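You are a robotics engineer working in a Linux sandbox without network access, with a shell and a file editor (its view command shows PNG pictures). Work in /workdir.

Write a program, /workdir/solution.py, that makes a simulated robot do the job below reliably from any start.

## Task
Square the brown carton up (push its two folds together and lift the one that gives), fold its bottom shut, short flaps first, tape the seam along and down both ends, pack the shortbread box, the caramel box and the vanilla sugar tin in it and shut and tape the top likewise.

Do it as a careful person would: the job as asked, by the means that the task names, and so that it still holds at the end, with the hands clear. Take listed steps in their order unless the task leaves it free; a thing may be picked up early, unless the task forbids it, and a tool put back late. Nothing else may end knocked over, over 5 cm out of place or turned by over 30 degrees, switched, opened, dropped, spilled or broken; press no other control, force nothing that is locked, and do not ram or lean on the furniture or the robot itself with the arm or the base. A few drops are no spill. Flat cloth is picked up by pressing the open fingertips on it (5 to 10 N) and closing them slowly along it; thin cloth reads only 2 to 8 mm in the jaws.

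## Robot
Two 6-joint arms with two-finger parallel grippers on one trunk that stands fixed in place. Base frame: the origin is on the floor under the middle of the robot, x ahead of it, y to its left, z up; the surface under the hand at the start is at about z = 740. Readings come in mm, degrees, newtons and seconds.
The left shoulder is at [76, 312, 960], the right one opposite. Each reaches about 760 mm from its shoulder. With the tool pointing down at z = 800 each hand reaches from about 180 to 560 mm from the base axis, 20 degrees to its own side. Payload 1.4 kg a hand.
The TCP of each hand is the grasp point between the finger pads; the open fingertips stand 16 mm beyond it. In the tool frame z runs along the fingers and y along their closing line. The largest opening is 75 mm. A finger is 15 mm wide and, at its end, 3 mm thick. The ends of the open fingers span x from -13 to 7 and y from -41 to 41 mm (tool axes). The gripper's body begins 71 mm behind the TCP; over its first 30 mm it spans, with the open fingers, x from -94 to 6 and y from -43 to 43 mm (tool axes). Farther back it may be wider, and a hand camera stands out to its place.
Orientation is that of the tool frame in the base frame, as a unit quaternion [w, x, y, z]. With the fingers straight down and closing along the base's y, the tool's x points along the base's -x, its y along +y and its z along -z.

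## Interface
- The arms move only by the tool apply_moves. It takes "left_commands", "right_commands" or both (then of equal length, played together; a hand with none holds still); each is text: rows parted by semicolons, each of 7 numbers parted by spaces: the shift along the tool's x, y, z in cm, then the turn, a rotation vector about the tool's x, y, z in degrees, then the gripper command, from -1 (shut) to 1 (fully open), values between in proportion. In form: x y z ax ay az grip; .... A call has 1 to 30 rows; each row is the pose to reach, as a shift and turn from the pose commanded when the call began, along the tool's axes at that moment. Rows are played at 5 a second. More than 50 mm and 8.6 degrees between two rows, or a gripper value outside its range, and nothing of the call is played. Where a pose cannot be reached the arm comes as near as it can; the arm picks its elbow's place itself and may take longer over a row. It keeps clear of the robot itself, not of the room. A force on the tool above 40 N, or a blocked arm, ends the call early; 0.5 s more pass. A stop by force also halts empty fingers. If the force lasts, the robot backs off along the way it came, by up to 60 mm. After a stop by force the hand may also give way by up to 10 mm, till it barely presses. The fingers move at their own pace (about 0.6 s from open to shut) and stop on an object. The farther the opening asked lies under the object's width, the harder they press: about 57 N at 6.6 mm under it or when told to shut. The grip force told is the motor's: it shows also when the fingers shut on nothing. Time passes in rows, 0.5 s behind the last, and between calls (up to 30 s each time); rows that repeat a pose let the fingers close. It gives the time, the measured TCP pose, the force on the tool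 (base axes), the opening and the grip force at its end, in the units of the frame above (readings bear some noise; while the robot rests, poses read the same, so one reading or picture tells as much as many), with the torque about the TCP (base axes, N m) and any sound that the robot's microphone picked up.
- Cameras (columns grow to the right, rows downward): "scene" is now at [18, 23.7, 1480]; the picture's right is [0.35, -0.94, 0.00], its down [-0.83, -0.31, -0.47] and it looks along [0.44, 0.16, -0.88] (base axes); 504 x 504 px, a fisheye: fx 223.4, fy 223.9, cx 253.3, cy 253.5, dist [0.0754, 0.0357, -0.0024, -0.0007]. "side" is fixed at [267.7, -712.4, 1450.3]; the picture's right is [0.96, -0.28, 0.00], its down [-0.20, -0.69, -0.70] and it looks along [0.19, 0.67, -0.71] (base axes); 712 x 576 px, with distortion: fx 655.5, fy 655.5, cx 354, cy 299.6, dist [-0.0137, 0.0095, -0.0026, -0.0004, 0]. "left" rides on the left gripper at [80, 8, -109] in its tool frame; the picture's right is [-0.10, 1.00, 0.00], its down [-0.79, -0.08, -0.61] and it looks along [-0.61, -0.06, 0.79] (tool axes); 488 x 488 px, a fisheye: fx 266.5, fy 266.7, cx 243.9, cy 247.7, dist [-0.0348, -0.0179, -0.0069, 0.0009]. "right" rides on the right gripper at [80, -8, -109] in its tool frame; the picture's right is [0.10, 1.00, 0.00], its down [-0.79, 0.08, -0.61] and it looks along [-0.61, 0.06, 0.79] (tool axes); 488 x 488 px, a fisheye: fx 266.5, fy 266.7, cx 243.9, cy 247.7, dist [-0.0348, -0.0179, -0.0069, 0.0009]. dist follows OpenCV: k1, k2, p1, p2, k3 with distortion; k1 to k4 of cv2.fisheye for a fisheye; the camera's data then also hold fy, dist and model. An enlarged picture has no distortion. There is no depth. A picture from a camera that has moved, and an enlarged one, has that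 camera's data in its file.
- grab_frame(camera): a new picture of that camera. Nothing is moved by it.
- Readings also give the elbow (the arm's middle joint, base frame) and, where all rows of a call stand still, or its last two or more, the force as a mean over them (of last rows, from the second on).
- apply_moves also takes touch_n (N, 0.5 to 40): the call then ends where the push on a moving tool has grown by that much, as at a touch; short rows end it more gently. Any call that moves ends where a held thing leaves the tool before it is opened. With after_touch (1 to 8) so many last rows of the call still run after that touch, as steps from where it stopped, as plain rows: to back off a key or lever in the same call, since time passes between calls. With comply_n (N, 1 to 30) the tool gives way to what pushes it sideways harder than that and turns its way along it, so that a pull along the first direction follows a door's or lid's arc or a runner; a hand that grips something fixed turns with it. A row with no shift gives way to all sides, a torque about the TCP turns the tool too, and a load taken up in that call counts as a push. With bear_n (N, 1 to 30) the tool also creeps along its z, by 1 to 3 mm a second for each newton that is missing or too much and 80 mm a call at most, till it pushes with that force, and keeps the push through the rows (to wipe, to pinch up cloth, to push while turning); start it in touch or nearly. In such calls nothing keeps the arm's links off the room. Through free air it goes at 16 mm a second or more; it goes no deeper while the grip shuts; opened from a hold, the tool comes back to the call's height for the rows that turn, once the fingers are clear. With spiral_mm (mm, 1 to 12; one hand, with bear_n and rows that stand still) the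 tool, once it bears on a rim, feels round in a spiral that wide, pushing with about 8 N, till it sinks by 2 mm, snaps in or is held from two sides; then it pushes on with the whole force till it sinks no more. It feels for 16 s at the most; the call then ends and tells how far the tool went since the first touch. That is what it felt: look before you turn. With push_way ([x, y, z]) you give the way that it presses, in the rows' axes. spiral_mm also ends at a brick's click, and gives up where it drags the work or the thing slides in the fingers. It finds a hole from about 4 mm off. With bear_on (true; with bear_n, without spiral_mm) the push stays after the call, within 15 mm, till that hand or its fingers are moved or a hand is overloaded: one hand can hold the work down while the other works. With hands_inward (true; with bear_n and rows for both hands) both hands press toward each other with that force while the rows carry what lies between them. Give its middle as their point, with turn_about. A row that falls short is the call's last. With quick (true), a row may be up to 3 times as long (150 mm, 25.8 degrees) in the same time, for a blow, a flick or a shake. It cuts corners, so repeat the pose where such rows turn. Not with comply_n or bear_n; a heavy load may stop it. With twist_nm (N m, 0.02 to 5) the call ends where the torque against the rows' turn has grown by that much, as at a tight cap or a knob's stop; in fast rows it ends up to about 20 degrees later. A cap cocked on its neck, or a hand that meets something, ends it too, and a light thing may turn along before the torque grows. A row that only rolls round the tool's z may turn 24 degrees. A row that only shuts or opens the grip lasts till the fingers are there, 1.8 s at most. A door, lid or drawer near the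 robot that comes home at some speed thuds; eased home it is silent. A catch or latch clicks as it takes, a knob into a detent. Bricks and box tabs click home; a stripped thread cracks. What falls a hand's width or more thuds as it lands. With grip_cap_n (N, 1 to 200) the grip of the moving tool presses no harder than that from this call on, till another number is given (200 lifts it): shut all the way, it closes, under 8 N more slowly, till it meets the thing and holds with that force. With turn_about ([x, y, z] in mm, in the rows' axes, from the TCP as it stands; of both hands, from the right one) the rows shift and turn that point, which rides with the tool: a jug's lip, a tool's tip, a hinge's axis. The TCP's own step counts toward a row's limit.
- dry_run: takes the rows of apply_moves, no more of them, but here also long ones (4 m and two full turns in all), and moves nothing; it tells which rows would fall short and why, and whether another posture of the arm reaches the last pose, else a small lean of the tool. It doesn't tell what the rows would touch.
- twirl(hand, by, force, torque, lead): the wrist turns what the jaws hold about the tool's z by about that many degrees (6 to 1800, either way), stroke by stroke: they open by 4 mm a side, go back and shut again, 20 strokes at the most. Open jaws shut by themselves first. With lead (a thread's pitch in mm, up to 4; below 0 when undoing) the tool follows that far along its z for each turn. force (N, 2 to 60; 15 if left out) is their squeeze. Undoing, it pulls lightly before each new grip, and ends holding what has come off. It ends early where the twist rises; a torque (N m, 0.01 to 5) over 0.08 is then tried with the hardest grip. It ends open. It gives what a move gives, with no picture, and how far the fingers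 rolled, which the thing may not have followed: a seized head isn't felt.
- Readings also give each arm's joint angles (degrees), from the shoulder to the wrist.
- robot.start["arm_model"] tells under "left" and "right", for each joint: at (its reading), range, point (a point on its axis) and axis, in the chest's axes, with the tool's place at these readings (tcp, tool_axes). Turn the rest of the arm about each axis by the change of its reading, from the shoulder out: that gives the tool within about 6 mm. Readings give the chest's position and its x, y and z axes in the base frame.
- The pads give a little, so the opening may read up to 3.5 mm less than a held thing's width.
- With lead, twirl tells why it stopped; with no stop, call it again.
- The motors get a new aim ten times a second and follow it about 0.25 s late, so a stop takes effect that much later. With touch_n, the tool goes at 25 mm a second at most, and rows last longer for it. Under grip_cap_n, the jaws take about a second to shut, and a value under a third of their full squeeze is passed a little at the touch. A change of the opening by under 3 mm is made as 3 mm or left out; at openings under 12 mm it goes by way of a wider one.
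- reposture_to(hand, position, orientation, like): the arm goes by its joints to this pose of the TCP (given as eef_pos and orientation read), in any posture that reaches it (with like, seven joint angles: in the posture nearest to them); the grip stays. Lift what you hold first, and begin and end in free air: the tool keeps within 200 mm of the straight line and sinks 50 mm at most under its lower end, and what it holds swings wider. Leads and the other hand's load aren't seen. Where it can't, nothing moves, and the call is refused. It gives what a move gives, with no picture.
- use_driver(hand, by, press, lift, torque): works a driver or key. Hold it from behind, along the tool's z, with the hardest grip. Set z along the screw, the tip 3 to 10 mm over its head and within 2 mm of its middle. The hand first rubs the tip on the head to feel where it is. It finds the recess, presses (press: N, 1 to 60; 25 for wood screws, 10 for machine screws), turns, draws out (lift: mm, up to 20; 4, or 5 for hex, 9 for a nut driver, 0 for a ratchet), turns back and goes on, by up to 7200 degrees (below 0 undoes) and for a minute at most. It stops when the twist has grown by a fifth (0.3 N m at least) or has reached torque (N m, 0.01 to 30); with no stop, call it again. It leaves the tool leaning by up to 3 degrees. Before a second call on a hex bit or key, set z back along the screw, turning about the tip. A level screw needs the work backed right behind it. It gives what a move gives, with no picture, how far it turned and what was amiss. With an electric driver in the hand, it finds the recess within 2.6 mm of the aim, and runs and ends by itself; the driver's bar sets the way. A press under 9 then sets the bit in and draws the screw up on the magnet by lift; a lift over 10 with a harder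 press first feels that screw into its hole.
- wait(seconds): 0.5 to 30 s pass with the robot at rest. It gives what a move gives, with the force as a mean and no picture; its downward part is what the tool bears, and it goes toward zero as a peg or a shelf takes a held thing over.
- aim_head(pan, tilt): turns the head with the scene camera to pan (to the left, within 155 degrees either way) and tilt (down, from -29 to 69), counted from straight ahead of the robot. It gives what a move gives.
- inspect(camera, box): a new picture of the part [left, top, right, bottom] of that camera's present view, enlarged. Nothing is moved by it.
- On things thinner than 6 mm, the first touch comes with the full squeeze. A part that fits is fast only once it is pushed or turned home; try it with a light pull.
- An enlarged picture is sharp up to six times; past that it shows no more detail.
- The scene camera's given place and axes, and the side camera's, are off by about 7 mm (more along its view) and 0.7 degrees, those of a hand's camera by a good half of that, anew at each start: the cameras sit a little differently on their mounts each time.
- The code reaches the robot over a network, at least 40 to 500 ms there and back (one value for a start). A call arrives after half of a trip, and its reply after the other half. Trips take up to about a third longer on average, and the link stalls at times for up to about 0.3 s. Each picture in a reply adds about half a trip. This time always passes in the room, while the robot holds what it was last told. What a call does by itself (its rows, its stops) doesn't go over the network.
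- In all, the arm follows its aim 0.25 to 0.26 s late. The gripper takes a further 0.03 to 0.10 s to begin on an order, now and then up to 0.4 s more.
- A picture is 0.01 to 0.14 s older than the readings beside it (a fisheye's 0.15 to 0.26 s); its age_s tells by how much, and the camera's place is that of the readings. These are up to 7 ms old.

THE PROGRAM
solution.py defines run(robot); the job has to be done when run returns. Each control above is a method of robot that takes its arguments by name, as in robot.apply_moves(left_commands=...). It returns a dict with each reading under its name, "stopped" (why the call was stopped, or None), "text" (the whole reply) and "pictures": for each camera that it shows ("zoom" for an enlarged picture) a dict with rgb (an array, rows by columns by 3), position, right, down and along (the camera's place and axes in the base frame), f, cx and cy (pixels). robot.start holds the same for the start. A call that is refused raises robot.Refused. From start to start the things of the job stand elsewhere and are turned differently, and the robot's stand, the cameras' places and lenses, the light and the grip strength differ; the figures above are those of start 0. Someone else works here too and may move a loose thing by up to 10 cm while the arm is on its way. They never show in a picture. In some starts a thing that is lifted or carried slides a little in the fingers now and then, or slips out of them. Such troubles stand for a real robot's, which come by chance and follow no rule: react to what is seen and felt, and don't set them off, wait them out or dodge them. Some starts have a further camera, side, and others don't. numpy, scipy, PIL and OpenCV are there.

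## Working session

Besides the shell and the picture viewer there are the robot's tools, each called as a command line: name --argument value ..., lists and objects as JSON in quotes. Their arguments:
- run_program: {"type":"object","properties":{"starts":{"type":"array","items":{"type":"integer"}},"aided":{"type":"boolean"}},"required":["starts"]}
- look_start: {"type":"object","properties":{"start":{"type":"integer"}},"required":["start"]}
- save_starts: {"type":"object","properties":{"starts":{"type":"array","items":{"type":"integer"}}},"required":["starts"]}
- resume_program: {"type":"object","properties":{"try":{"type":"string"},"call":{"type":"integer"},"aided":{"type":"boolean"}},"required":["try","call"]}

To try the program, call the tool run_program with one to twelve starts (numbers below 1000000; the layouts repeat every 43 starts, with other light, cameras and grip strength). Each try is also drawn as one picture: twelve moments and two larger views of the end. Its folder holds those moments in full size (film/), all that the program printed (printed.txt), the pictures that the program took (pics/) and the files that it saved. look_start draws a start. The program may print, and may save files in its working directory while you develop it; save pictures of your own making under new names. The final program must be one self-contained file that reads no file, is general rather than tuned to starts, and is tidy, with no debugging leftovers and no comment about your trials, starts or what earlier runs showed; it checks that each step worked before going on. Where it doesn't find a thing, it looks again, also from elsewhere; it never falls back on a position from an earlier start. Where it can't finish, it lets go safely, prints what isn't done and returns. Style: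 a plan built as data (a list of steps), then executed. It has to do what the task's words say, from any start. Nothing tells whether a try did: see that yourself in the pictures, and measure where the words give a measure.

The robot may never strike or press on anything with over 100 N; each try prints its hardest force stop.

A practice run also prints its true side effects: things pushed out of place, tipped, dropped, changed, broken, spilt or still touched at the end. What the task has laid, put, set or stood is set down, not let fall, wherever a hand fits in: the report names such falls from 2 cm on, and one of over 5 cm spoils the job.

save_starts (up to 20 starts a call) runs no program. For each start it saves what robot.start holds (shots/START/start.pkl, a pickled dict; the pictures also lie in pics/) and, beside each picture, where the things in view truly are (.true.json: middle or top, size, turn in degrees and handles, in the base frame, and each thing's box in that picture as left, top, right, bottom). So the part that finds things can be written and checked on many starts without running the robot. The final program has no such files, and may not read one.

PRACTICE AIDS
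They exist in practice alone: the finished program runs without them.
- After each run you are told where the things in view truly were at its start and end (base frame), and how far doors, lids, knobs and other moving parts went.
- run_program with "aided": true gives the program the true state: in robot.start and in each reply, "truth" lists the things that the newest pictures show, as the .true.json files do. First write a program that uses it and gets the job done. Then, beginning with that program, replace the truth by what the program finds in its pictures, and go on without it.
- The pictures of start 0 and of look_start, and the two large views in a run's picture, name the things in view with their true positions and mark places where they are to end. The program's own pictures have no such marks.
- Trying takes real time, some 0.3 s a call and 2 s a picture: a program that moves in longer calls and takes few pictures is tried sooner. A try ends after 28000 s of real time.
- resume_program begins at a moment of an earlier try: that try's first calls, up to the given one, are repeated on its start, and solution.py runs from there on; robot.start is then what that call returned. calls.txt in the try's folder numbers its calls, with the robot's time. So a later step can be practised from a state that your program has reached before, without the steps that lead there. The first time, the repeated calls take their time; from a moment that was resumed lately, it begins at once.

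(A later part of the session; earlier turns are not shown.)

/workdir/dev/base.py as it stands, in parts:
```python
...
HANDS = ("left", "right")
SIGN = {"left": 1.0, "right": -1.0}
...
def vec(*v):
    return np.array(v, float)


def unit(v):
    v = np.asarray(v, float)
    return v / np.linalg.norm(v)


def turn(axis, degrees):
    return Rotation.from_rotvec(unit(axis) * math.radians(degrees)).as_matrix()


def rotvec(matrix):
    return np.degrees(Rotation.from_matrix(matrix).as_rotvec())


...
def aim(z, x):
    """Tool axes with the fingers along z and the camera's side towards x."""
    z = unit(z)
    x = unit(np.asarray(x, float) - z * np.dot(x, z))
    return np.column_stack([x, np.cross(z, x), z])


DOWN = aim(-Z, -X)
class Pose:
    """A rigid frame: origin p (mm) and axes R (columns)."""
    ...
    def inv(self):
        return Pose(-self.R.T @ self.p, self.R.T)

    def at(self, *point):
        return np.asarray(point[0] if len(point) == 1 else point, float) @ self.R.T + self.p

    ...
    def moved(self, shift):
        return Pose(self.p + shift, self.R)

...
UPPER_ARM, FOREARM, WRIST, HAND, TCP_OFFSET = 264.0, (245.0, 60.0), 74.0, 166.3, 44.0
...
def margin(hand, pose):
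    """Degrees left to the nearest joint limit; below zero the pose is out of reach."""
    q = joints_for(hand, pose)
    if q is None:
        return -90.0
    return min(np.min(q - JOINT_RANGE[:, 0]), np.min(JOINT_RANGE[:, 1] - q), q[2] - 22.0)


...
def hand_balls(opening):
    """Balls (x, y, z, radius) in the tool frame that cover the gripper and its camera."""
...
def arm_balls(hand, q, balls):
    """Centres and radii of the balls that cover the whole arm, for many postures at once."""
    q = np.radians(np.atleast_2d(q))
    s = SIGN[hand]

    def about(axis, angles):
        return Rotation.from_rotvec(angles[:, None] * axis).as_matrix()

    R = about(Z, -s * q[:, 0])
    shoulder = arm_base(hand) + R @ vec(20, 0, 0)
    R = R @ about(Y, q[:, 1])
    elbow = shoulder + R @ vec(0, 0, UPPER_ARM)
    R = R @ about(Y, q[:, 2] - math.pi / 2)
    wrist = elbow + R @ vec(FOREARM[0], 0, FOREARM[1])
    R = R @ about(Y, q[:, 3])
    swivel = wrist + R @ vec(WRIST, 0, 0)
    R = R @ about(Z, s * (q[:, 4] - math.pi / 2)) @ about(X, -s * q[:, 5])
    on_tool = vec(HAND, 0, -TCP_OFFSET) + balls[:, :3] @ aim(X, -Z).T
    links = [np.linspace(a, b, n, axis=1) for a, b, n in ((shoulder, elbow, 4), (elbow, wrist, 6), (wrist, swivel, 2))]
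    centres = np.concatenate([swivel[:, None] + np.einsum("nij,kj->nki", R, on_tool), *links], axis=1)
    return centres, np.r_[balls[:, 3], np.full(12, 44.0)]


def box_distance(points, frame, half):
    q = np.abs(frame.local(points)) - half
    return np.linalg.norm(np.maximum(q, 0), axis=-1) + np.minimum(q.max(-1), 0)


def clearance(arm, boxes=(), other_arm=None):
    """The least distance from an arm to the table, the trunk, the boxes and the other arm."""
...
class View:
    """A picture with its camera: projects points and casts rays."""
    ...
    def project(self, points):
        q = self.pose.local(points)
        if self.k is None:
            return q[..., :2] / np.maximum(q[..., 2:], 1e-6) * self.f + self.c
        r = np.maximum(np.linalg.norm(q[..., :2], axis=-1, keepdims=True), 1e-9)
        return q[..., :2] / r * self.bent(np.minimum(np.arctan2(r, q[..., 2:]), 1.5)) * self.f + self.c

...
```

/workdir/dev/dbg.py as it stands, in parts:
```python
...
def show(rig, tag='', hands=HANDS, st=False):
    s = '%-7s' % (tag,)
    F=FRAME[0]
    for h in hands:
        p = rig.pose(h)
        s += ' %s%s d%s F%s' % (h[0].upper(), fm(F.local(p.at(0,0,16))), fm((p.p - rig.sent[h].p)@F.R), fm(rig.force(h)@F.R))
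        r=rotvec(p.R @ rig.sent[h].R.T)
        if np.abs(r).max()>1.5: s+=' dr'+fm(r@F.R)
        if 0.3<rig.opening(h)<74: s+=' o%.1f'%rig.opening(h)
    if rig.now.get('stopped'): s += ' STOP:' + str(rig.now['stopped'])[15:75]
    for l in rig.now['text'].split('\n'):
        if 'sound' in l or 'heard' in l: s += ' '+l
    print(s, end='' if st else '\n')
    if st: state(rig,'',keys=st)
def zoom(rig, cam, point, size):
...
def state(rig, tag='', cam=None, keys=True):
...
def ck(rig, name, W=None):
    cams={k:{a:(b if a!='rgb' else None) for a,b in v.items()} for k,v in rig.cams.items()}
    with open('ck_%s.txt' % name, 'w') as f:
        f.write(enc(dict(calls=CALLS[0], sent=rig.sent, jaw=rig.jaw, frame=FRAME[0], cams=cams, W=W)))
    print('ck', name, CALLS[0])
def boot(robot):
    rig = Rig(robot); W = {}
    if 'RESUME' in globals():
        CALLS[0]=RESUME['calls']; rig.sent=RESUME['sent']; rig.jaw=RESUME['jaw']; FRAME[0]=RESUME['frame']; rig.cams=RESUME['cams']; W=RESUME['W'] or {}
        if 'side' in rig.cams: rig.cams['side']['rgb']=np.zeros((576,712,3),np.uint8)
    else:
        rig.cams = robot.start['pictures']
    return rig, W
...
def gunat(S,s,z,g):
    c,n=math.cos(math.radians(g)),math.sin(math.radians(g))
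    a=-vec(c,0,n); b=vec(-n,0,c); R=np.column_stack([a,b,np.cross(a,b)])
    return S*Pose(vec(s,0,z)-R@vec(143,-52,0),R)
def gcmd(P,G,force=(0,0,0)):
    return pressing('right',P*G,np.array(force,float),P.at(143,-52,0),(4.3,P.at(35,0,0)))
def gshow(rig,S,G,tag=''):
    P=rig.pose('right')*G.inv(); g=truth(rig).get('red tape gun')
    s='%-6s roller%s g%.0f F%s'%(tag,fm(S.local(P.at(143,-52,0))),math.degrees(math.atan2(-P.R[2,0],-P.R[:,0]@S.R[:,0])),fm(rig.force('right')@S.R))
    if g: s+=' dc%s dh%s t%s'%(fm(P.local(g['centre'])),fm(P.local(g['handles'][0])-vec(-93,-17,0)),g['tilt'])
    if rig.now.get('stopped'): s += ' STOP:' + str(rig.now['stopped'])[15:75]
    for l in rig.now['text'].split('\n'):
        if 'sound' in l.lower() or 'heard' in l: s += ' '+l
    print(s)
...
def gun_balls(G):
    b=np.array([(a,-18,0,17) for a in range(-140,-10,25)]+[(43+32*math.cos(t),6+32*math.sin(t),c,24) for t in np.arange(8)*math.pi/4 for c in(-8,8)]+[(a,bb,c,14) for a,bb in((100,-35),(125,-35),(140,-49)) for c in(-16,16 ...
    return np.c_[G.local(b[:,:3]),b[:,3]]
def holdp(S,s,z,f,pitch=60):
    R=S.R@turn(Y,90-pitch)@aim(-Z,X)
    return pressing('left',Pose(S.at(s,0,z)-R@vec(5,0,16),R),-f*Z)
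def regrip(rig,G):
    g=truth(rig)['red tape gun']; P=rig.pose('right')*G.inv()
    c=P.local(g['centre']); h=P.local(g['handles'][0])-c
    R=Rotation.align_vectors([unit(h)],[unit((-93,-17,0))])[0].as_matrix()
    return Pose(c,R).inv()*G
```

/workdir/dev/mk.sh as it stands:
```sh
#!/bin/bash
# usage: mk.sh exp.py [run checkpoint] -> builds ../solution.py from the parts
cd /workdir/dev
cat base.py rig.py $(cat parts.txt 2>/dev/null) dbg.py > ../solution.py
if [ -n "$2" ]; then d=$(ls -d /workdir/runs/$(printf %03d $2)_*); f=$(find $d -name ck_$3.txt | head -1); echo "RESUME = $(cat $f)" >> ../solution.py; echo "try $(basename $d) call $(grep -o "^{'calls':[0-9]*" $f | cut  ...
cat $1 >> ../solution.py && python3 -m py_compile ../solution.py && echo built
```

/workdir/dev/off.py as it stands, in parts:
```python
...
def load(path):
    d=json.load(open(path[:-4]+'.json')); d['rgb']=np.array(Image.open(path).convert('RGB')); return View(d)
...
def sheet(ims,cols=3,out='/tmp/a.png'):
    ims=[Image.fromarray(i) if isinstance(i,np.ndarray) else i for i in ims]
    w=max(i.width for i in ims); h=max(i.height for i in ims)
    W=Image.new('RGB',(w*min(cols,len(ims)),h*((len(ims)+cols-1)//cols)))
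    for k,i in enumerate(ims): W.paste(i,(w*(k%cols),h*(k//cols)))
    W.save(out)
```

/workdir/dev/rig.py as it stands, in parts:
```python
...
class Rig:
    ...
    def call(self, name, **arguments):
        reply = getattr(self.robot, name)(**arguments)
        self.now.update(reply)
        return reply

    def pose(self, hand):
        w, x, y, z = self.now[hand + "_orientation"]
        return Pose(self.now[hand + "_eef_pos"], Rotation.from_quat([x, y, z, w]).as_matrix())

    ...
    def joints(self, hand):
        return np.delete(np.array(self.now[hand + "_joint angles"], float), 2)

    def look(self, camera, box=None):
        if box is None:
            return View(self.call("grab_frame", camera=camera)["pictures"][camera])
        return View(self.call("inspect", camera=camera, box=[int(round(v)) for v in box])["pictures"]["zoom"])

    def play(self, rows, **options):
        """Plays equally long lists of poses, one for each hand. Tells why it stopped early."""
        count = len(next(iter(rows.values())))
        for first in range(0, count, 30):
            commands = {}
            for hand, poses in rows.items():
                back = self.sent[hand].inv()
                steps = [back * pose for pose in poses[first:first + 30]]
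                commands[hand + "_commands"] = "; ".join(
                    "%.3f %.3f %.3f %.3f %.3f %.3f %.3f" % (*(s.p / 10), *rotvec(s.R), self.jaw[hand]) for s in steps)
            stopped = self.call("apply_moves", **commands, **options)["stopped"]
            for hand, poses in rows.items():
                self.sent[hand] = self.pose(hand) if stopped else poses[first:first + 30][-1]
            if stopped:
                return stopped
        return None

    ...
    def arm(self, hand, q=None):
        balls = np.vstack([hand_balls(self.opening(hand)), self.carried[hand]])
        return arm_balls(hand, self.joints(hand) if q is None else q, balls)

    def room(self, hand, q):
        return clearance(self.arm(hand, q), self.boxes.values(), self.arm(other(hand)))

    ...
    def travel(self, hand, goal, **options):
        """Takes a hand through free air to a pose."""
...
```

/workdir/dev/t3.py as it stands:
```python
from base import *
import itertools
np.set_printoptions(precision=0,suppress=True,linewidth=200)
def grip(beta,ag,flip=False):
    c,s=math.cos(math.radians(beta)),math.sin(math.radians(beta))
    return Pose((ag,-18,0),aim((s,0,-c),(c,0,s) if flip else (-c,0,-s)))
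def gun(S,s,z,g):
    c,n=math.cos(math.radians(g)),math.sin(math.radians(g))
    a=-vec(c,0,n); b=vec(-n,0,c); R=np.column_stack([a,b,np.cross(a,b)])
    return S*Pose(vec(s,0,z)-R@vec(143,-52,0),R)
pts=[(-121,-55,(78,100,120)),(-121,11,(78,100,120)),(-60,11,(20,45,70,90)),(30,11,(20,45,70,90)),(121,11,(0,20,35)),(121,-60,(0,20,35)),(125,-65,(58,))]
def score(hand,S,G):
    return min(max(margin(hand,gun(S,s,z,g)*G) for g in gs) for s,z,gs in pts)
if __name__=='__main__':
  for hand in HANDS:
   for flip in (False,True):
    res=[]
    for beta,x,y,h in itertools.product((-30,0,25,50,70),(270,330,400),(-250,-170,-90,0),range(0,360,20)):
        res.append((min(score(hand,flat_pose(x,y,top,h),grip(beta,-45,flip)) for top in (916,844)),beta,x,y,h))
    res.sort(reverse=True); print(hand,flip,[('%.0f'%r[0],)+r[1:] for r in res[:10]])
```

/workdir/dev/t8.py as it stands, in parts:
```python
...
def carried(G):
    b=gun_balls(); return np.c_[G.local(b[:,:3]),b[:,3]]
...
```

View /tmp/a.png

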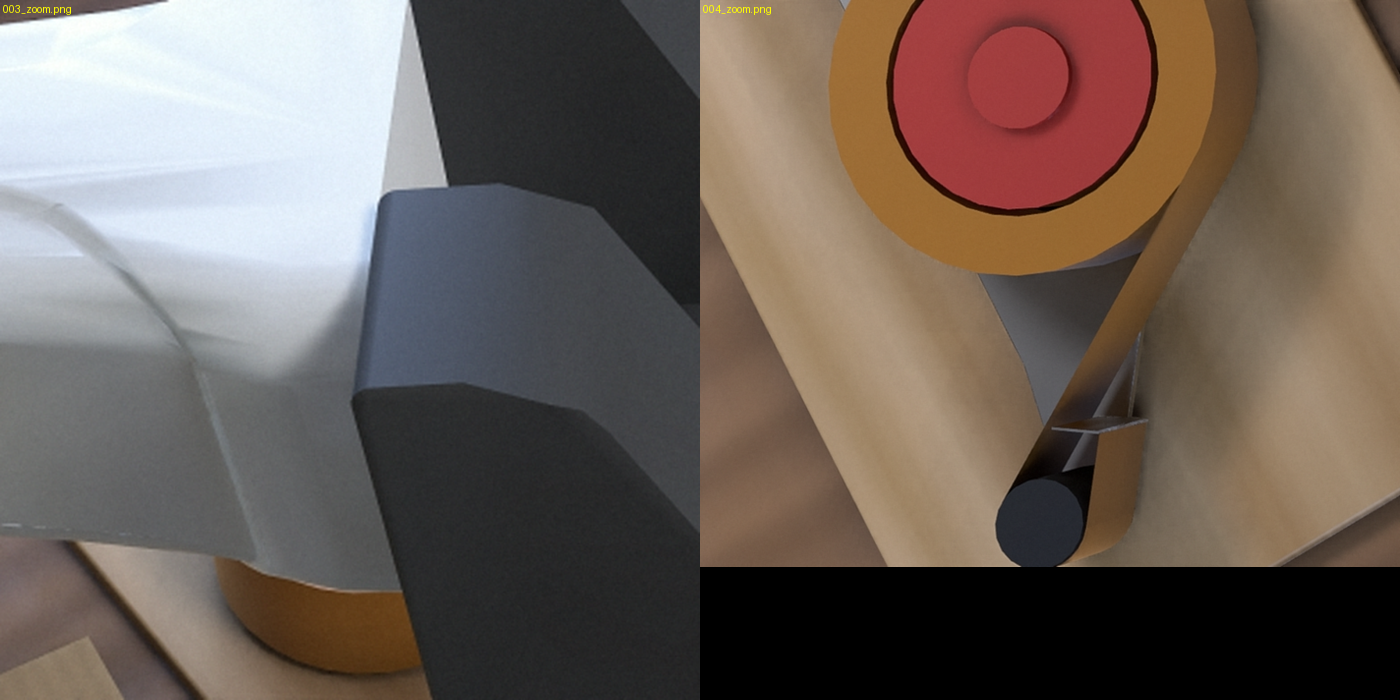

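```bash
cd /workdir/dev; cat /workdir/runs/043_start14/calls.txt | tail -22 | cut -c1-260; cat > e.py <<'EOF'
def run(robot):
    rig,W=boot(robot); S,G=W['S'],W['G']; rig.carried['right']=gun_balls(G); e=S.R[:,0]
    print(rig.now['text']); print([k for k in rig.now])
    print(rig.room('right',rig.joints('right')), clearance(arm_balls('right',rig.joints('right'),hand_balls(22)),(),rig.arm('left')))
EOF
./mk.sh e.py 43 begun
```

```text
124 285.8 s apply_moves
125 287.3 s apply_moves
126 287.5 s grab_frame
127 290.3 s apply_moves
128 291.4 s apply_moves
129 294.6 s apply_moves
130 297.9 s apply_moves
131 300.6 s apply_moves
132 304.3 s apply_moves
133 308.6 s apply_moves
134 311.4 s apply_moves
135 312.3 s apply_moves
136 313.2 s apply_moves
137 313.4 s inspect
138 314.4 s apply_moves
139 317.7 s apply_moves
140 317.9 s grab_frame
141 318.1 s inspect
142 320.7 s apply_moves
143 323.4 s apply_moves
144 326.1 s apply_moves
145 326.3 s inspect
try 043_start14 call 137
built
```

resume_program --try "043_start14" --call 135 --aided true

```text
start 14: the program ran to its end; ended at 312 s after 0 calls; force stops 0; side effects: parcel back bottom is still touched; parcel front bottom is still touched; parcel gun is still touched; picture: runs/045_start14/film.png
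truly, at the start (base frame, mm): brown carton middle [395.0, -8.0, 742.0], turned -102.0 degrees; shortbread box middle [574.0, 362.0, 769.0], turned 119.0 degrees; brown carton inside top [352.0, 1.0, 818.0], turned -102.0 degrees; caramel box middle [483.0, 309.0, 766.0], turned 123.0 degrees; vanilla sugar tin middle [387.0, 264.0, 768.0], turned 127.0 degrees; brown carton back bottom flap middle [277.0, -137.0, 751.0], turned to 0.0 degrees (shut 90.0, open 0.0); brown carton front bottom flap middle [308.0, 10.0, 742.0], turned to 0.0 degrees (shut 90.0, open 0.0); brown carton left bottom flap middle [320.0, 44.0, 748.0], turned to 0.0 degrees (shut 90.0, open 0.0); brown carton back wall middle [364.0, -155.0, 751.0], turned to 178.0 degrees (shut 90.0, open 0.0); brown carton left wall middle [403.0, 26.0, 748.0], turned to 2.0 degrees (shut 90.0, open 0.0); brown carton back top flap middle [451.0, -173.0, 751.0], turned to 0.0 degrees (shut 90.0, open 0.0); sweets board middle [483.0, 309.0, 744.0], turned 123.0 degrees; brown carton front top flap middle [482.0, -27.0, 742.0], turned to 0.0 degrees (shut 90.0, open 0.0); brown carton left top flap middle [486.0, 8.0, 748.0], turned to 0.0 degrees (shut 90.0, open 0.0); red tape gun middle [395.0, -393.0, 778.0], turned 1.0 degrees; tape board middle [407.0, -396.0, 744.0], turned -94.0 degrees
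truly, at the end (base frame, mm): brown carton middle [288.0, -147.0, 866.0], turned -69.0 degrees; shortbread box middle [574.0, 362.0, 769.0], turned 119.0 degrees; brown carton inside top [360.0, -121.0, 911.0], turned -69.0 degrees; caramel box middle [483.0, 309.0, 766.0], turned 123.0 degrees; vanilla sugar tin middle [387.0, 264.0, 768.0], turned 127.0 degrees; brown carton left bottom flap middle [334.0, -55.0, 913.0], turned to 90.2 degrees (shut 90.0, open 0.0); red tape gun middle [368.0, -186.0, 1079.0], turned -75.0 degrees; brown carton front bottom flap middle [324.0, -134.0, 918.0], turned to 88.9 degrees (shut 90.0, open 0.0); brown carton left wall middle [322.0, -19.0, 866.0], turned to 87.4 degrees (shut 90.0, open 0.0); brown carton back bottom flap middle [398.0, -113.0, 917.0], turned to 90.3 degrees (shut 90.0, open 0.0); brown carton back wall middle [434.0, -100.0, 866.0], turned to 92.6 degrees (shut 90.0, open 0.0); brown carton right bottom flap middle [388.0, -192.0, 913.0], turned to 90.0 degrees (shut 90.0, open 0.0); brown carton left top flap middle [322.0, -19.0, 781.0], turned to 0.0 degrees (shut 90.0, open 0.0); brown carton front top flap middle [288.0, -148.0, 778.0], turned to -0.3 degrees (shut 90.0, open 0.0); brown carton back top flap middle [433.0, -100.0, 778.0], turned to 1.3 degrees (shut 90.0, open 0.0); brown carton right wall middle [400.0, -228.0, 866.0], turned to 87.4 degrees (shut 90.0, open 0.0)
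truly, parts that move: brown carton back bottom flap turns from 90 (shut) to 0 (open) degrees: 0 at the start, 0 to 90.3 on the way, 90.3 at the end; brown carton front bottom flap turns from 90 (shut) to 0 (open) degrees: 0 at the start, 0 to 89.1 on the way, 88.9 at the end; brown carton left bottom flap turns from 90 (shut) to 0 (open) degrees: 0 at the start, 0 to 90.2 on the way, 90.2 at the end; brown carton back wall turns from 90 (shut) to 0 (open) degrees: 178 at the start, 92.6 to 178 on the way, 92.6 at the end; brown carton left wall turns from 90 (shut) to 0 (open) degrees: 2 at the start, 2 to 87.4 on the way, 87.4 at the end; brown carton back top flap turns from 90 (shut) to 0 (open) degrees: 0 at the start, -0.3 to 1.3 on the way, 1.3 at the end; brown carton front top flap turns from 90 (shut) to 0 (open) degrees: 0 at the start, -0.3 to 1.3 on the way, -0.3 at the end; brown carton left top flap turns from 90 (shut) to 0 (open) degrees: 0 at the start, 0 to 0 on the way, 0 at the end
clock: 312.3
left_eef_pos: [331.9, -63.1, 935.5]
left_orientation: [0.204, 0.55, 0.796, -0.151]
left_contact_force: [-0.8, -1.7, 19.0]
left_wrist_torque: [0.1, -0.12, -0.01]
left_opening: 23.8
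left_gripper_force: 1.0
left_joint angles: [51.1, 24.2, 0.0, 87.1, 40.7, 80.3, -15.7]
left_elbow: [141.2, 199.8, 1200.9]
right_eef_pos: [349.9, -142.2, 1113.1]
right_orientation: [0.663, -0.256, 0.685, -0.162]
right_contact_force: [4.4, -9.0, -0.4]
right_wrist_torque: [1.1, 0.38, -0.16]
right_opening: 21.9
right_gripper_force: 58.6
right_joint angles: [52.6, -32.0, 0.0, 139.3, -11.5, 135.7, -30.1]
right_elbow: [-13.0, -395.1, 1183.9]
right hand out of reach, approached as far as the arm can: row 1 (row 1: the arm would meet the other arm; short by 5.0 mm and 0.0 degrees)
right joints allow a turn about the tool's z of: [10.0, 0.0]
the left forearm leant on something, up to 9 N
chest position: [-0.3, 0.1, 960.1]
chest axes: [[1.0, 0.0, 0.0002], [0.0, 1.0, 0.0], [-0.0002, 0.0, 1.0]]
head pan, tilt: [-9.9, 58.1]
['stopped', 'text', 'clock', 'left_eef_pos', 'left_orientation', 'left_contact_force', 'left_wrist_torque', 'left_opening', 'left_gripper_force', 'left_joint angles', 'left_elbow', 'right_eef_pos', 'right_orientation', 'right_contact_force', 'right_wrist_torque', 'right_opening', 'right_gripper_force', 'right_joint angles', 'right_elbow', 'right hand out of reach, approached as far as the arm can', "right joints allow a turn about the tool's z of", 'the left forearm leant on something, up to 9 N', 'chest position', 'chest axes', 'head pan, tilt', 'truth', 'pictures', 'arm_model']
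[30.7] [30.7]
```

```bash
cd /workdir/dev; cat > ov.py <<'EOF'
from off import *
import pickle
def over(s,cam,hands=HANDS,scale=2,crop=None):
    st=pickle.load(open('/workdir/shots/%d/start.pkl'%s,'rb'))
    v=View(st['pictures'][cam]); im=Image.fromarray(v.rgb).resize((v.rgb.shape[1]*scale,v.rgb.shape[0]*scale),Image.LANCZOS); d=ImageDraw.Draw(im,'RGBA')
    for h in hands:
        q=np.delete(np.array(st[h+'_joint angles'],float),2)
        c,r=arm_balls(h,q,hand_balls(75))
        for p,rr in zip(c[0],r):
            u=(v.project(p)+.5)*scale; e=np.linalg.norm(v.project(p+rr*unit(np.cross(p-v.pose.p,Z)))-v.project(p))*scale
            d.ellipse([u[0]-e,u[1]-e,u[0]+e,u[1]+e],outline=(0,255,0,150))
    return im.crop(crop) if crop else im
if __name__=='__main__':
    for s in range(20):
        st=pickle.load(open('/workdir/shots/%d/start.pkl'%s,'rb'))
        if 'side' in st['pictures']: print(s,np.round(st['pictures']['side']['position']))
    sheet([over(0,'side').crop((0,0,900,1100)),over(0,'scene')],2)
EOF
python3 ov.py
```

```text
0 [ 268. -712. 1450.]
1 [  74.  479. 1649.]
2 [ 151.  564. 1623.]
3 [  92. -675. 1412.]
4 [ 380. -760. 1428.]
5 [ 448. -557. 1532.]
6 [ 141. -611. 1468.]
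7 [ 187. -537. 1467.]
8 [ 475. -779. 1371.]
9 [  43. -706. 1387.]
10 [ 516. -623. 1482.]
11 [ 307. -683. 1484.]
12 [ 250. -612. 1563.]
13 [ 193. -628. 1601.]
14 [ 663.  -72. 2086.]
15 [  76. -733. 1396.]
16 [ 254. -640. 1482.]
17 [  69.  581. 1633.]
18 [ 424. -715. 1532.]
19 [ 220. -459. 1577.]
```

View /tmp/a.png

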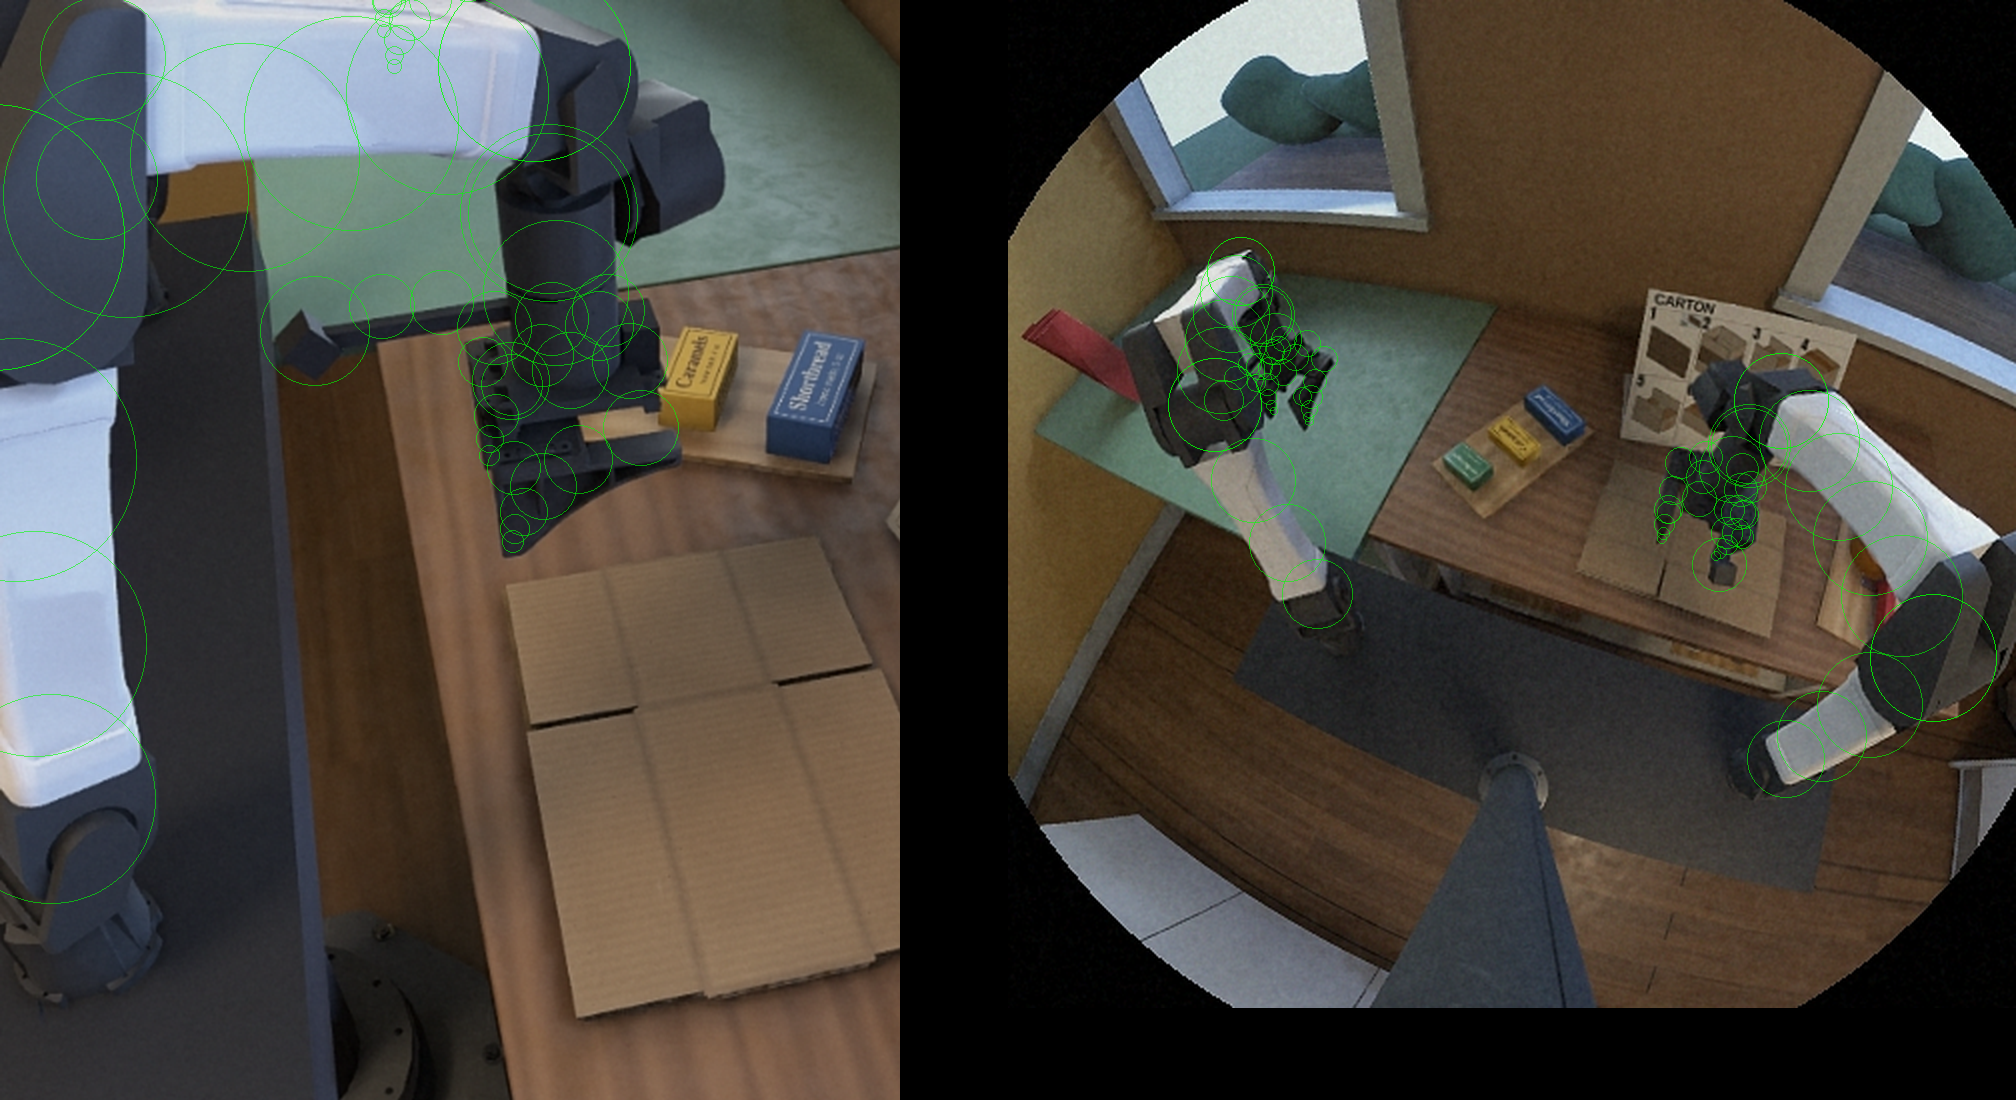

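```bash
cd /workdir/dev; python3 - <<'EOF'
s=open('base.py').read()
old=s[s.index("    R = R @ about(Y, q[:, 2] - math.pi / 2)\n    wrist = elbow"):s.index("def box_distance")]
new='''    R = R @ about(Y, q[:, 2] - math.pi / 2)
    knuckle, wrist = (elbow + R @ vec(along, 0, FOREARM[1]) for along in (40, FOREARM[0]))
    R = R @ about(Y, q[:, 3])
    swivel, motor = (wrist + R @ vec(WRIST, 0, up) for up in (0, 62))
    R = R @ about(Z, s * (q[:, 4] - math.pi / 2)) @ about(X, -s * q[:, 5])
    on_tool = vec(HAND, 0, -TCP_OFFSET) + balls[:, :3] @ aim(X, -Z).T
    spans = (shoulder, elbow, 4), (knuckle, wrist, 6), (swivel, motor, 2)
    links = [np.linspace(a, b, n, axis=1) for a, b, n in spans]
    centres = np.concatenate([swivel[:, None] + np.einsum("nij,kj->nki", R, on_tool), *links], axis=1)
    return centres, np.r_[balls[:, 3], np.full(12, 44.0)]


'''
open('base.py','w').write(s.replace(old,new))
EOF
cat > t9.py <<'EOF'
from off import *
from t8 import carried
from t3 import grip
ql=vec(51.1,24.2,87.1,40.7,80.3,-15.7); qr=vec(52.6,-32,139.3,-11.5,135.7,-30.1)
L=arm_balls('left',ql,hand_balls(24)); 
for nm,b in (('hand',hand_balls(22)),('gun',carried(grip(15,-48,True)))):
    R=arm_balls('right',qr,b); d=np.linalg.norm(R[0][0][:,None]-L[0][0][None],axis=-1)-R[1][:,None]-L[1][None]
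    d=d[:len(b)]; i,j=np.unravel_index(d.argmin(),d.shape); print(nm,d.min(),b[i],j-len(hand_balls(24)))
EOF
python3 t9.py; python3 ov.py >/dev/null; python3 -c "
from PIL import Image
i=Image.open('/tmp/a.png'); i.resize((i.width//2,i.height//2)).save('/tmp/a.png')"
```

```text
hand 4.917604811484438 [-20.  21. -32.  18.] 11
gun -0.581927478603383 [-65.   0. -17.  17.] 11
```

View /tmp/a.png

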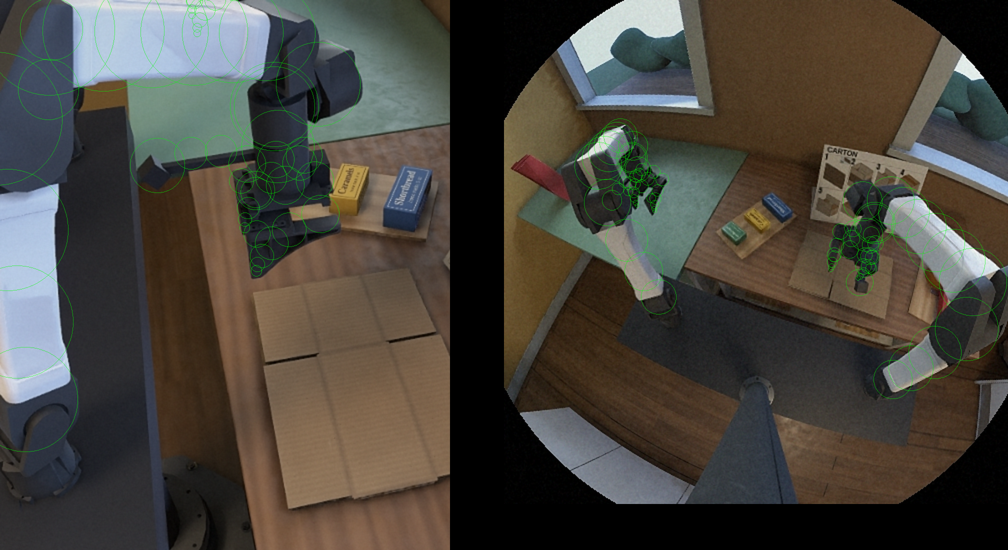

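```bash
cd /workdir/dev; python3 - <<'EOF'
s=open('rig.py').read()
s=s.replace('''            stopped = self.call("apply_moves", **commands, **options)["stopped"]
''','''            reply = self.call("apply_moves", **commands, **options)
            stopped = reply["stopped"] or ("out of reach" if "out of reach" in reply["text"] else None)
''')
s=s.replace('''        self.now.update(reply)
''','''        self.now.update(reply)
''')
open('rig.py','w').write(s)
s=open('dbg.py').read()
s=s.replace("""    for l in rig.now['text'].split('\\n'):
        if 'sound' in l.lower() or 'heard' in l: s += ' '+l
    print(s)""","""    print(s+notes(rig),'room %.0f'%clearance(rig.arm('right'),(),rig.arm('left'))[0])""")
s=s.replace("""    for l in rig.now['text'].split('\\n'):
        if 'sound' in l or 'heard' in l: s += ' '+l
""","""    s+=notes(rig)
""")
s+='''
def notes(rig):
    return ''.join(' ['+l[:110]+']' for l in rig.now['text'].split('\\n') if any(w in l for w in ('heard','reach','leant','slid','slip','left the')))
'''
open('dbg.py','w').write(s)
EOF
cat > e.py <<'EOF'
def run(robot):
    rig,W=boot(robot); S,G=W['S'],W['G']; rig.carried['right']=gun_balls(G); e=S.R[:,0]
    rig.boxes['carton']=(S.moved(-80*Z),vec(112,79,95))
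    rig.look('scene')
    def go(s,z,g,fz=0,fx=0,**k):
        rig.go('right',gcmd(gunat(S,s,z,g),G,-fz*Z+fx*e),**k); gshow(rig,S,G,'%d,%d'%(s,z))
    go(-140,-50,110,step=8)
    G=regrip(rig,G); W['G']=G
    go(-140,-55,110,step=8)
    go(-123,-55,110,0,4,step=4,hold=1)
    go(-123,-5,105,0,4,step=5)
    go(-122,12,95,0,2,step=5)
    go(-110,22,85,0,0,step=5)
    go(-98,19,80,1,0,step=5)
    go(-92,16,80,5,1,step=5)
    go(-55,16,80,7,1,step=5)
    zoom(rig,'side',S.at(-80,0,0),200); state(rig)
    ck(rig,'begun',W)
    rig.go('left',[holdp(S,60,6,5),holdp(S,70,15,0)],step=10); state(rig,'lifted')
    rig.go('left',[holdp(S,150,70,0)],step=15); rig.travel('left',Pose((350,380,950),DOWN)); rig.look('scene'); state(rig)
    ck(rig,'solo',W)
    for s,g in ((-20,65),(20,50),(60,40),(100,35)):
        go(s,16,g,7,1,step=5); state(rig)
    zoom(rig,'side',S.at(0,0,0),330); state(rig)
    ck(rig,'along',W)
EOF
./mk.sh e.py 40 held
```

```text
try 040_start14 call 125
built
```

resume_program --try "040_start14" --call 125 --aided true

```text
start 14: the program ran to its end; ended at 335 s after 20 calls; force stops 0; side effects: parcel gun is still touched; picture: runs/046_start14/film.png
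truly, at the start (base frame, mm): brown carton middle [395.0, -8.0, 742.0], turned -102.0 degrees; shortbread box middle [574.0, 362.0, 769.0], turned 119.0 degrees; brown carton inside top [352.0, 1.0, 818.0], turned -102.0 degrees; caramel box middle [483.0, 309.0, 766.0], turned 123.0 degrees; vanilla sugar tin middle [387.0, 264.0, 768.0], turned 127.0 degrees; brown carton back bottom flap middle [277.0, -137.0, 751.0], turned to 0.0 degrees (shut 90.0, open 0.0); brown carton front bottom flap middle [308.0, 10.0, 742.0], turned to 0.0 degrees (shut 90.0, open 0.0); brown carton left bottom flap middle [320.0, 44.0, 748.0], turned to 0.0 degrees (shut 90.0, open 0.0); brown carton back wall middle [364.0, -155.0, 751.0], turned to 178.0 degrees (shut 90.0, open 0.0); brown carton left wall middle [403.0, 26.0, 748.0], turned to 2.0 degrees (shut 90.0, open 0.0); brown carton back top flap middle [451.0, -173.0, 751.0], turned to 0.0 degrees (shut 90.0, open 0.0); sweets board middle [483.0, 309.0, 744.0], turned 123.0 degrees; brown carton front top flap middle [482.0, -27.0, 742.0], turned to 0.0 degrees (shut 90.0, open 0.0); brown carton left top flap middle [486.0, 8.0, 748.0], turned to 0.0 degrees (shut 90.0, open 0.0); red tape gun middle [395.0, -393.0, 778.0], turned 1.0 degrees; tape board middle [407.0, -396.0, 744.0], turned -94.0 degrees
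truly, at the end (base frame, mm): brown carton middle [286.0, -148.0, 866.0], turned -69.0 degrees; shortbread box middle [574.0, 362.0, 769.0], turned 119.0 degrees; brown carton inside top [358.0, -121.0, 911.0], turned -69.0 degrees; caramel box middle [483.0, 309.0, 766.0], turned 123.0 degrees; vanilla sugar tin middle [387.0, 264.0, 768.0], turned 127.0 degrees; red tape gun middle [289.0, 58.0, 1047.0], turned -66.0 degrees; brown carton left bottom flap middle [332.0, -56.0, 913.0], turned to 90.0 degrees (shut 90.0, open 0.0); brown carton left wall middle [320.0, -19.0, 866.0], turned to 87.4 degrees (shut 90.0, open 0.0); sweets board middle [483.0, 309.0, 744.0], turned 123.0 degrees; brown carton front bottom flap middle [322.0, -135.0, 917.0], turned to 90.1 degrees (shut 90.0, open 0.0); brown carton back bottom flap middle [397.0, -114.0, 917.0], turned to 90.3 degrees (shut 90.0, open 0.0); brown carton left top flap middle [320.0, -19.0, 782.0], turned to 0.0 degrees (shut 90.0, open 0.0); brown carton back wall middle [432.0, -100.0, 866.0], turned to 92.6 degrees (shut 90.0, open 0.0); brown carton right bottom flap middle [387.0, -193.0, 913.0], turned to 90.0 degrees (shut 90.0, open 0.0); brown carton front top flap middle [287.0, -148.0, 778.0], turned to 0.9 degrees (shut 90.0, open 0.0); brown carton back top flap middle [432.0, -100.0, 778.0], turned to 0.1 degrees (shut 90.0, open 0.0)
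truly, parts that move: brown carton back bottom flap turns from 90 (shut) to 0 (open) degrees: 0 at the start, 0 to 90.3 on the way, 90.3 at the end; brown carton front bottom flap turns from 90 (shut) to 0 (open) degrees: 0 at the start, 0 to 90.1 on the way, 90.1 at the end; brown carton left bottom flap turns from 90 (shut) to 0 (open) degrees: 0 at the start, 0 to 90.1 on the way, 90 at the end; brown carton back wall turns from 90 (shut) to 0 (open) degrees: 178 at the start, 92.6 to 178 on the way, 92.6 at the end; brown carton left wall turns from 90 (shut) to 0 (open) degrees: 2 at the start, 2 to 87.4 on the way, 87.4 at the end; brown carton back top flap turns from 90 (shut) to 0 (open) degrees: 0 at the start, -0.3 to 0.1 on the way, 0.1 at the end; brown carton front top flap turns from 90 (shut) to 0 (open) degrees: 0 at the start, 0 to 1.3 on the way, 0.9 at the end; brown carton left top flap turns from 90 (shut) to 0 (open) degrees: 0 at the start, 0 to 0 on the way, 0 at the end
-140,-50 roller(-137 2 -52) g110 F(0 -0 -3) dc(6 3 -5) dh(6 4 -16) t84 room 113
-140,-55 roller(-140 1 -56) g110 F(-1 -1 -3) dc(1 1 -1) dh(1 2 0) t90 room 113
-123,-55 roller(-118 4 -55) g111 F(-4 1 -4) dc(-2 4 0) dh(-2 5 2) t90 room 114
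-123,-5 roller(-119 4 -9) g107 F(-4 0 -6) dc(1 5 1) dh(1 4 3) t90 [heard: rip, rip] room 155
-122,12 roller(-110 -0 16) g97 F(2 3 -5) dc(4 2 3) dh(4 1 4) t90 room 132
-110,22 roller(-112 -2 23) g85 F(-1 -1 -4) dc(6 -3 5) dh(7 -5 4) t89 room 111
-98,19 roller(-100 -1 20) g80 F(-0 -1 -3) dc(6 -3 6) dh(6 -7 4) t88 room 80
-92,16 roller(-97 1 18) g80 F(-1 0 2) dc(5 0 4) dh(5 -5 3) t89 [heard: rip] room 76
-55,16 roller(-54 1 17) g80 F(-0 1 2) dc(4 1 5) dh(4 -4 4) t89 [heard: rip] room 41
 <> c(5 76 -50) y-69 t90 bb=90 fb=90 lb=90 rb=90 ft=1 lw=87 
ck begun 136
 <lifted> c(5 76 -50) y-69 t90 bb=90 fb=90 lb=90 rb=90 lw=87 
 <> c(5 76 -50) y-69 t90 bb=90 fb=90 lb=90 rb=90 rt=1 lw=87 
ck solo 140
-20,16 roller(-17 4 10) g66 F(0 -0 1) dc(2 2 4) dh(4 -8 5) t88 [heard: rip] room 131
 <> c(5 76 -50) y-69 t90 bb=90 fb=90 lb=90 rb=90 lw=87 
20,16  roller(27 3 4) g52 F(-1 1 -0) dc(-1 1 3) dh(2 -11 6) t88 [heard: rip, rip, rip] room 58
 <> c(5 76 -50) y-69 t90 bb=90 fb=90 lb=90 rb=90 lw=87 
60,16  roller(74 -1 1) g43 F(-3 1 -1) dc(-1 -1 2) dh(1 -13 6) t88 [heard: rip, rip] room 19
 <> c(5 76 -50) y-69 t90 bb=90 fb=90 lb=90 rb=90 lw=87 
100,16 roller(115 -3 0) g39 F(-1 -0 0) dc(-2 -2 2) dh(0 -15 6) t89 [heard: rip, rip] room -2
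 <> c(5 76 -50) y-69 t90 bb=90 fb=90 lb=90 rb=90 lw=87 
 <> c(5 76 -50) y-69 t90 bb=90 fb=90 lb=90 rb=90 lw=87 
ck along 145
```

```bash
cd /workdir/dev; Z=1 ./sheet.py last : 2 600
```

```text
/workdir/runs/046_start14 2 (1200, 486)
```

View /tmp/a.png

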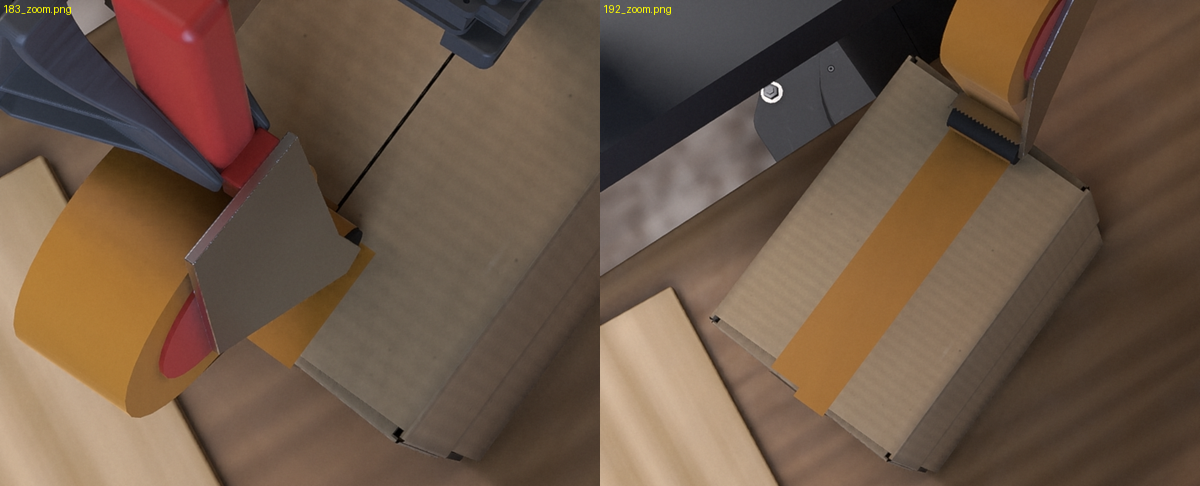

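```bash
cd /workdir/dev; cat >> dbg.py <<'EOF'
def eye(hand,position,target):
    cam=Pose((80,8*SIGN[hand],-109),aim((-.61,-.06*SIGN[hand],.79),(.79,0,.61)))
    d=unit(np.array(target)-position); R=aim(d,-Z if abs(d[2])<.95 else -X)
    return max((Pose(position,turn(d,a)@R)*cam.inv() for a in range(-120,121,15)),key=lambda p:min(margin(hand,p),25)-0.05*np.linalg.norm(rotvec((p*cam).R@R.T)))
EOF
cat > e.py <<'EOF'
def run(robot):
    rig,W=boot(robot); S,G=W['S'],W['G']; rig.carried['right']=gun_balls(G); e=S.R[:,0]
    rig.boxes['carton']=(S.moved(-80*Z),vec(112,79,95))
    def go(s,z,g,fz=0,fx=0,**k):
        rig.go('right',gcmd(gunat(S,s,z,g),G,-fz*Z+fx*e),**k); gshow(rig,S,G,'%d,%d'%(s,z))
    E=eye('left',vec(400,330,830),S.at(110,0,-30)); print(E,margin('left',E))
    rig.go('left',rig.sent['left'].moved(80*Y)); rig.travel('left',E); rig.look('scene')
    G=regrip(rig,G); W['G']=G; gshow(rig,S,G)
    go(112,17,35,1,0,step=5)
    go(128,5,32,0,0,step=5)
    go(126,-10,32,0,0,step=5); state(rig)
    go(118,-20,32,0,0,step=5); state(rig)
    go(116,-55,32,0,0,step=5); state(rig)
    zoom(rig,'left',S.at(110,0,-30),220)
    ck(rig,'down',W)
    for g in (42,52,62,72): 
        go(120,-58,g,step=5)
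    state(rig)
    zoom(rig,'left',S.at(110,0,-30),220)
    go(150,-70,72,step=5); go(170,30,60,step=10)
    zoom(rig,'left',S.at(110,0,-30),220); state(rig)
    ck(rig,'cut',W)
EOF
./mk.sh e.py 46 along
```

```text
try 046_start14 call 145
built
```

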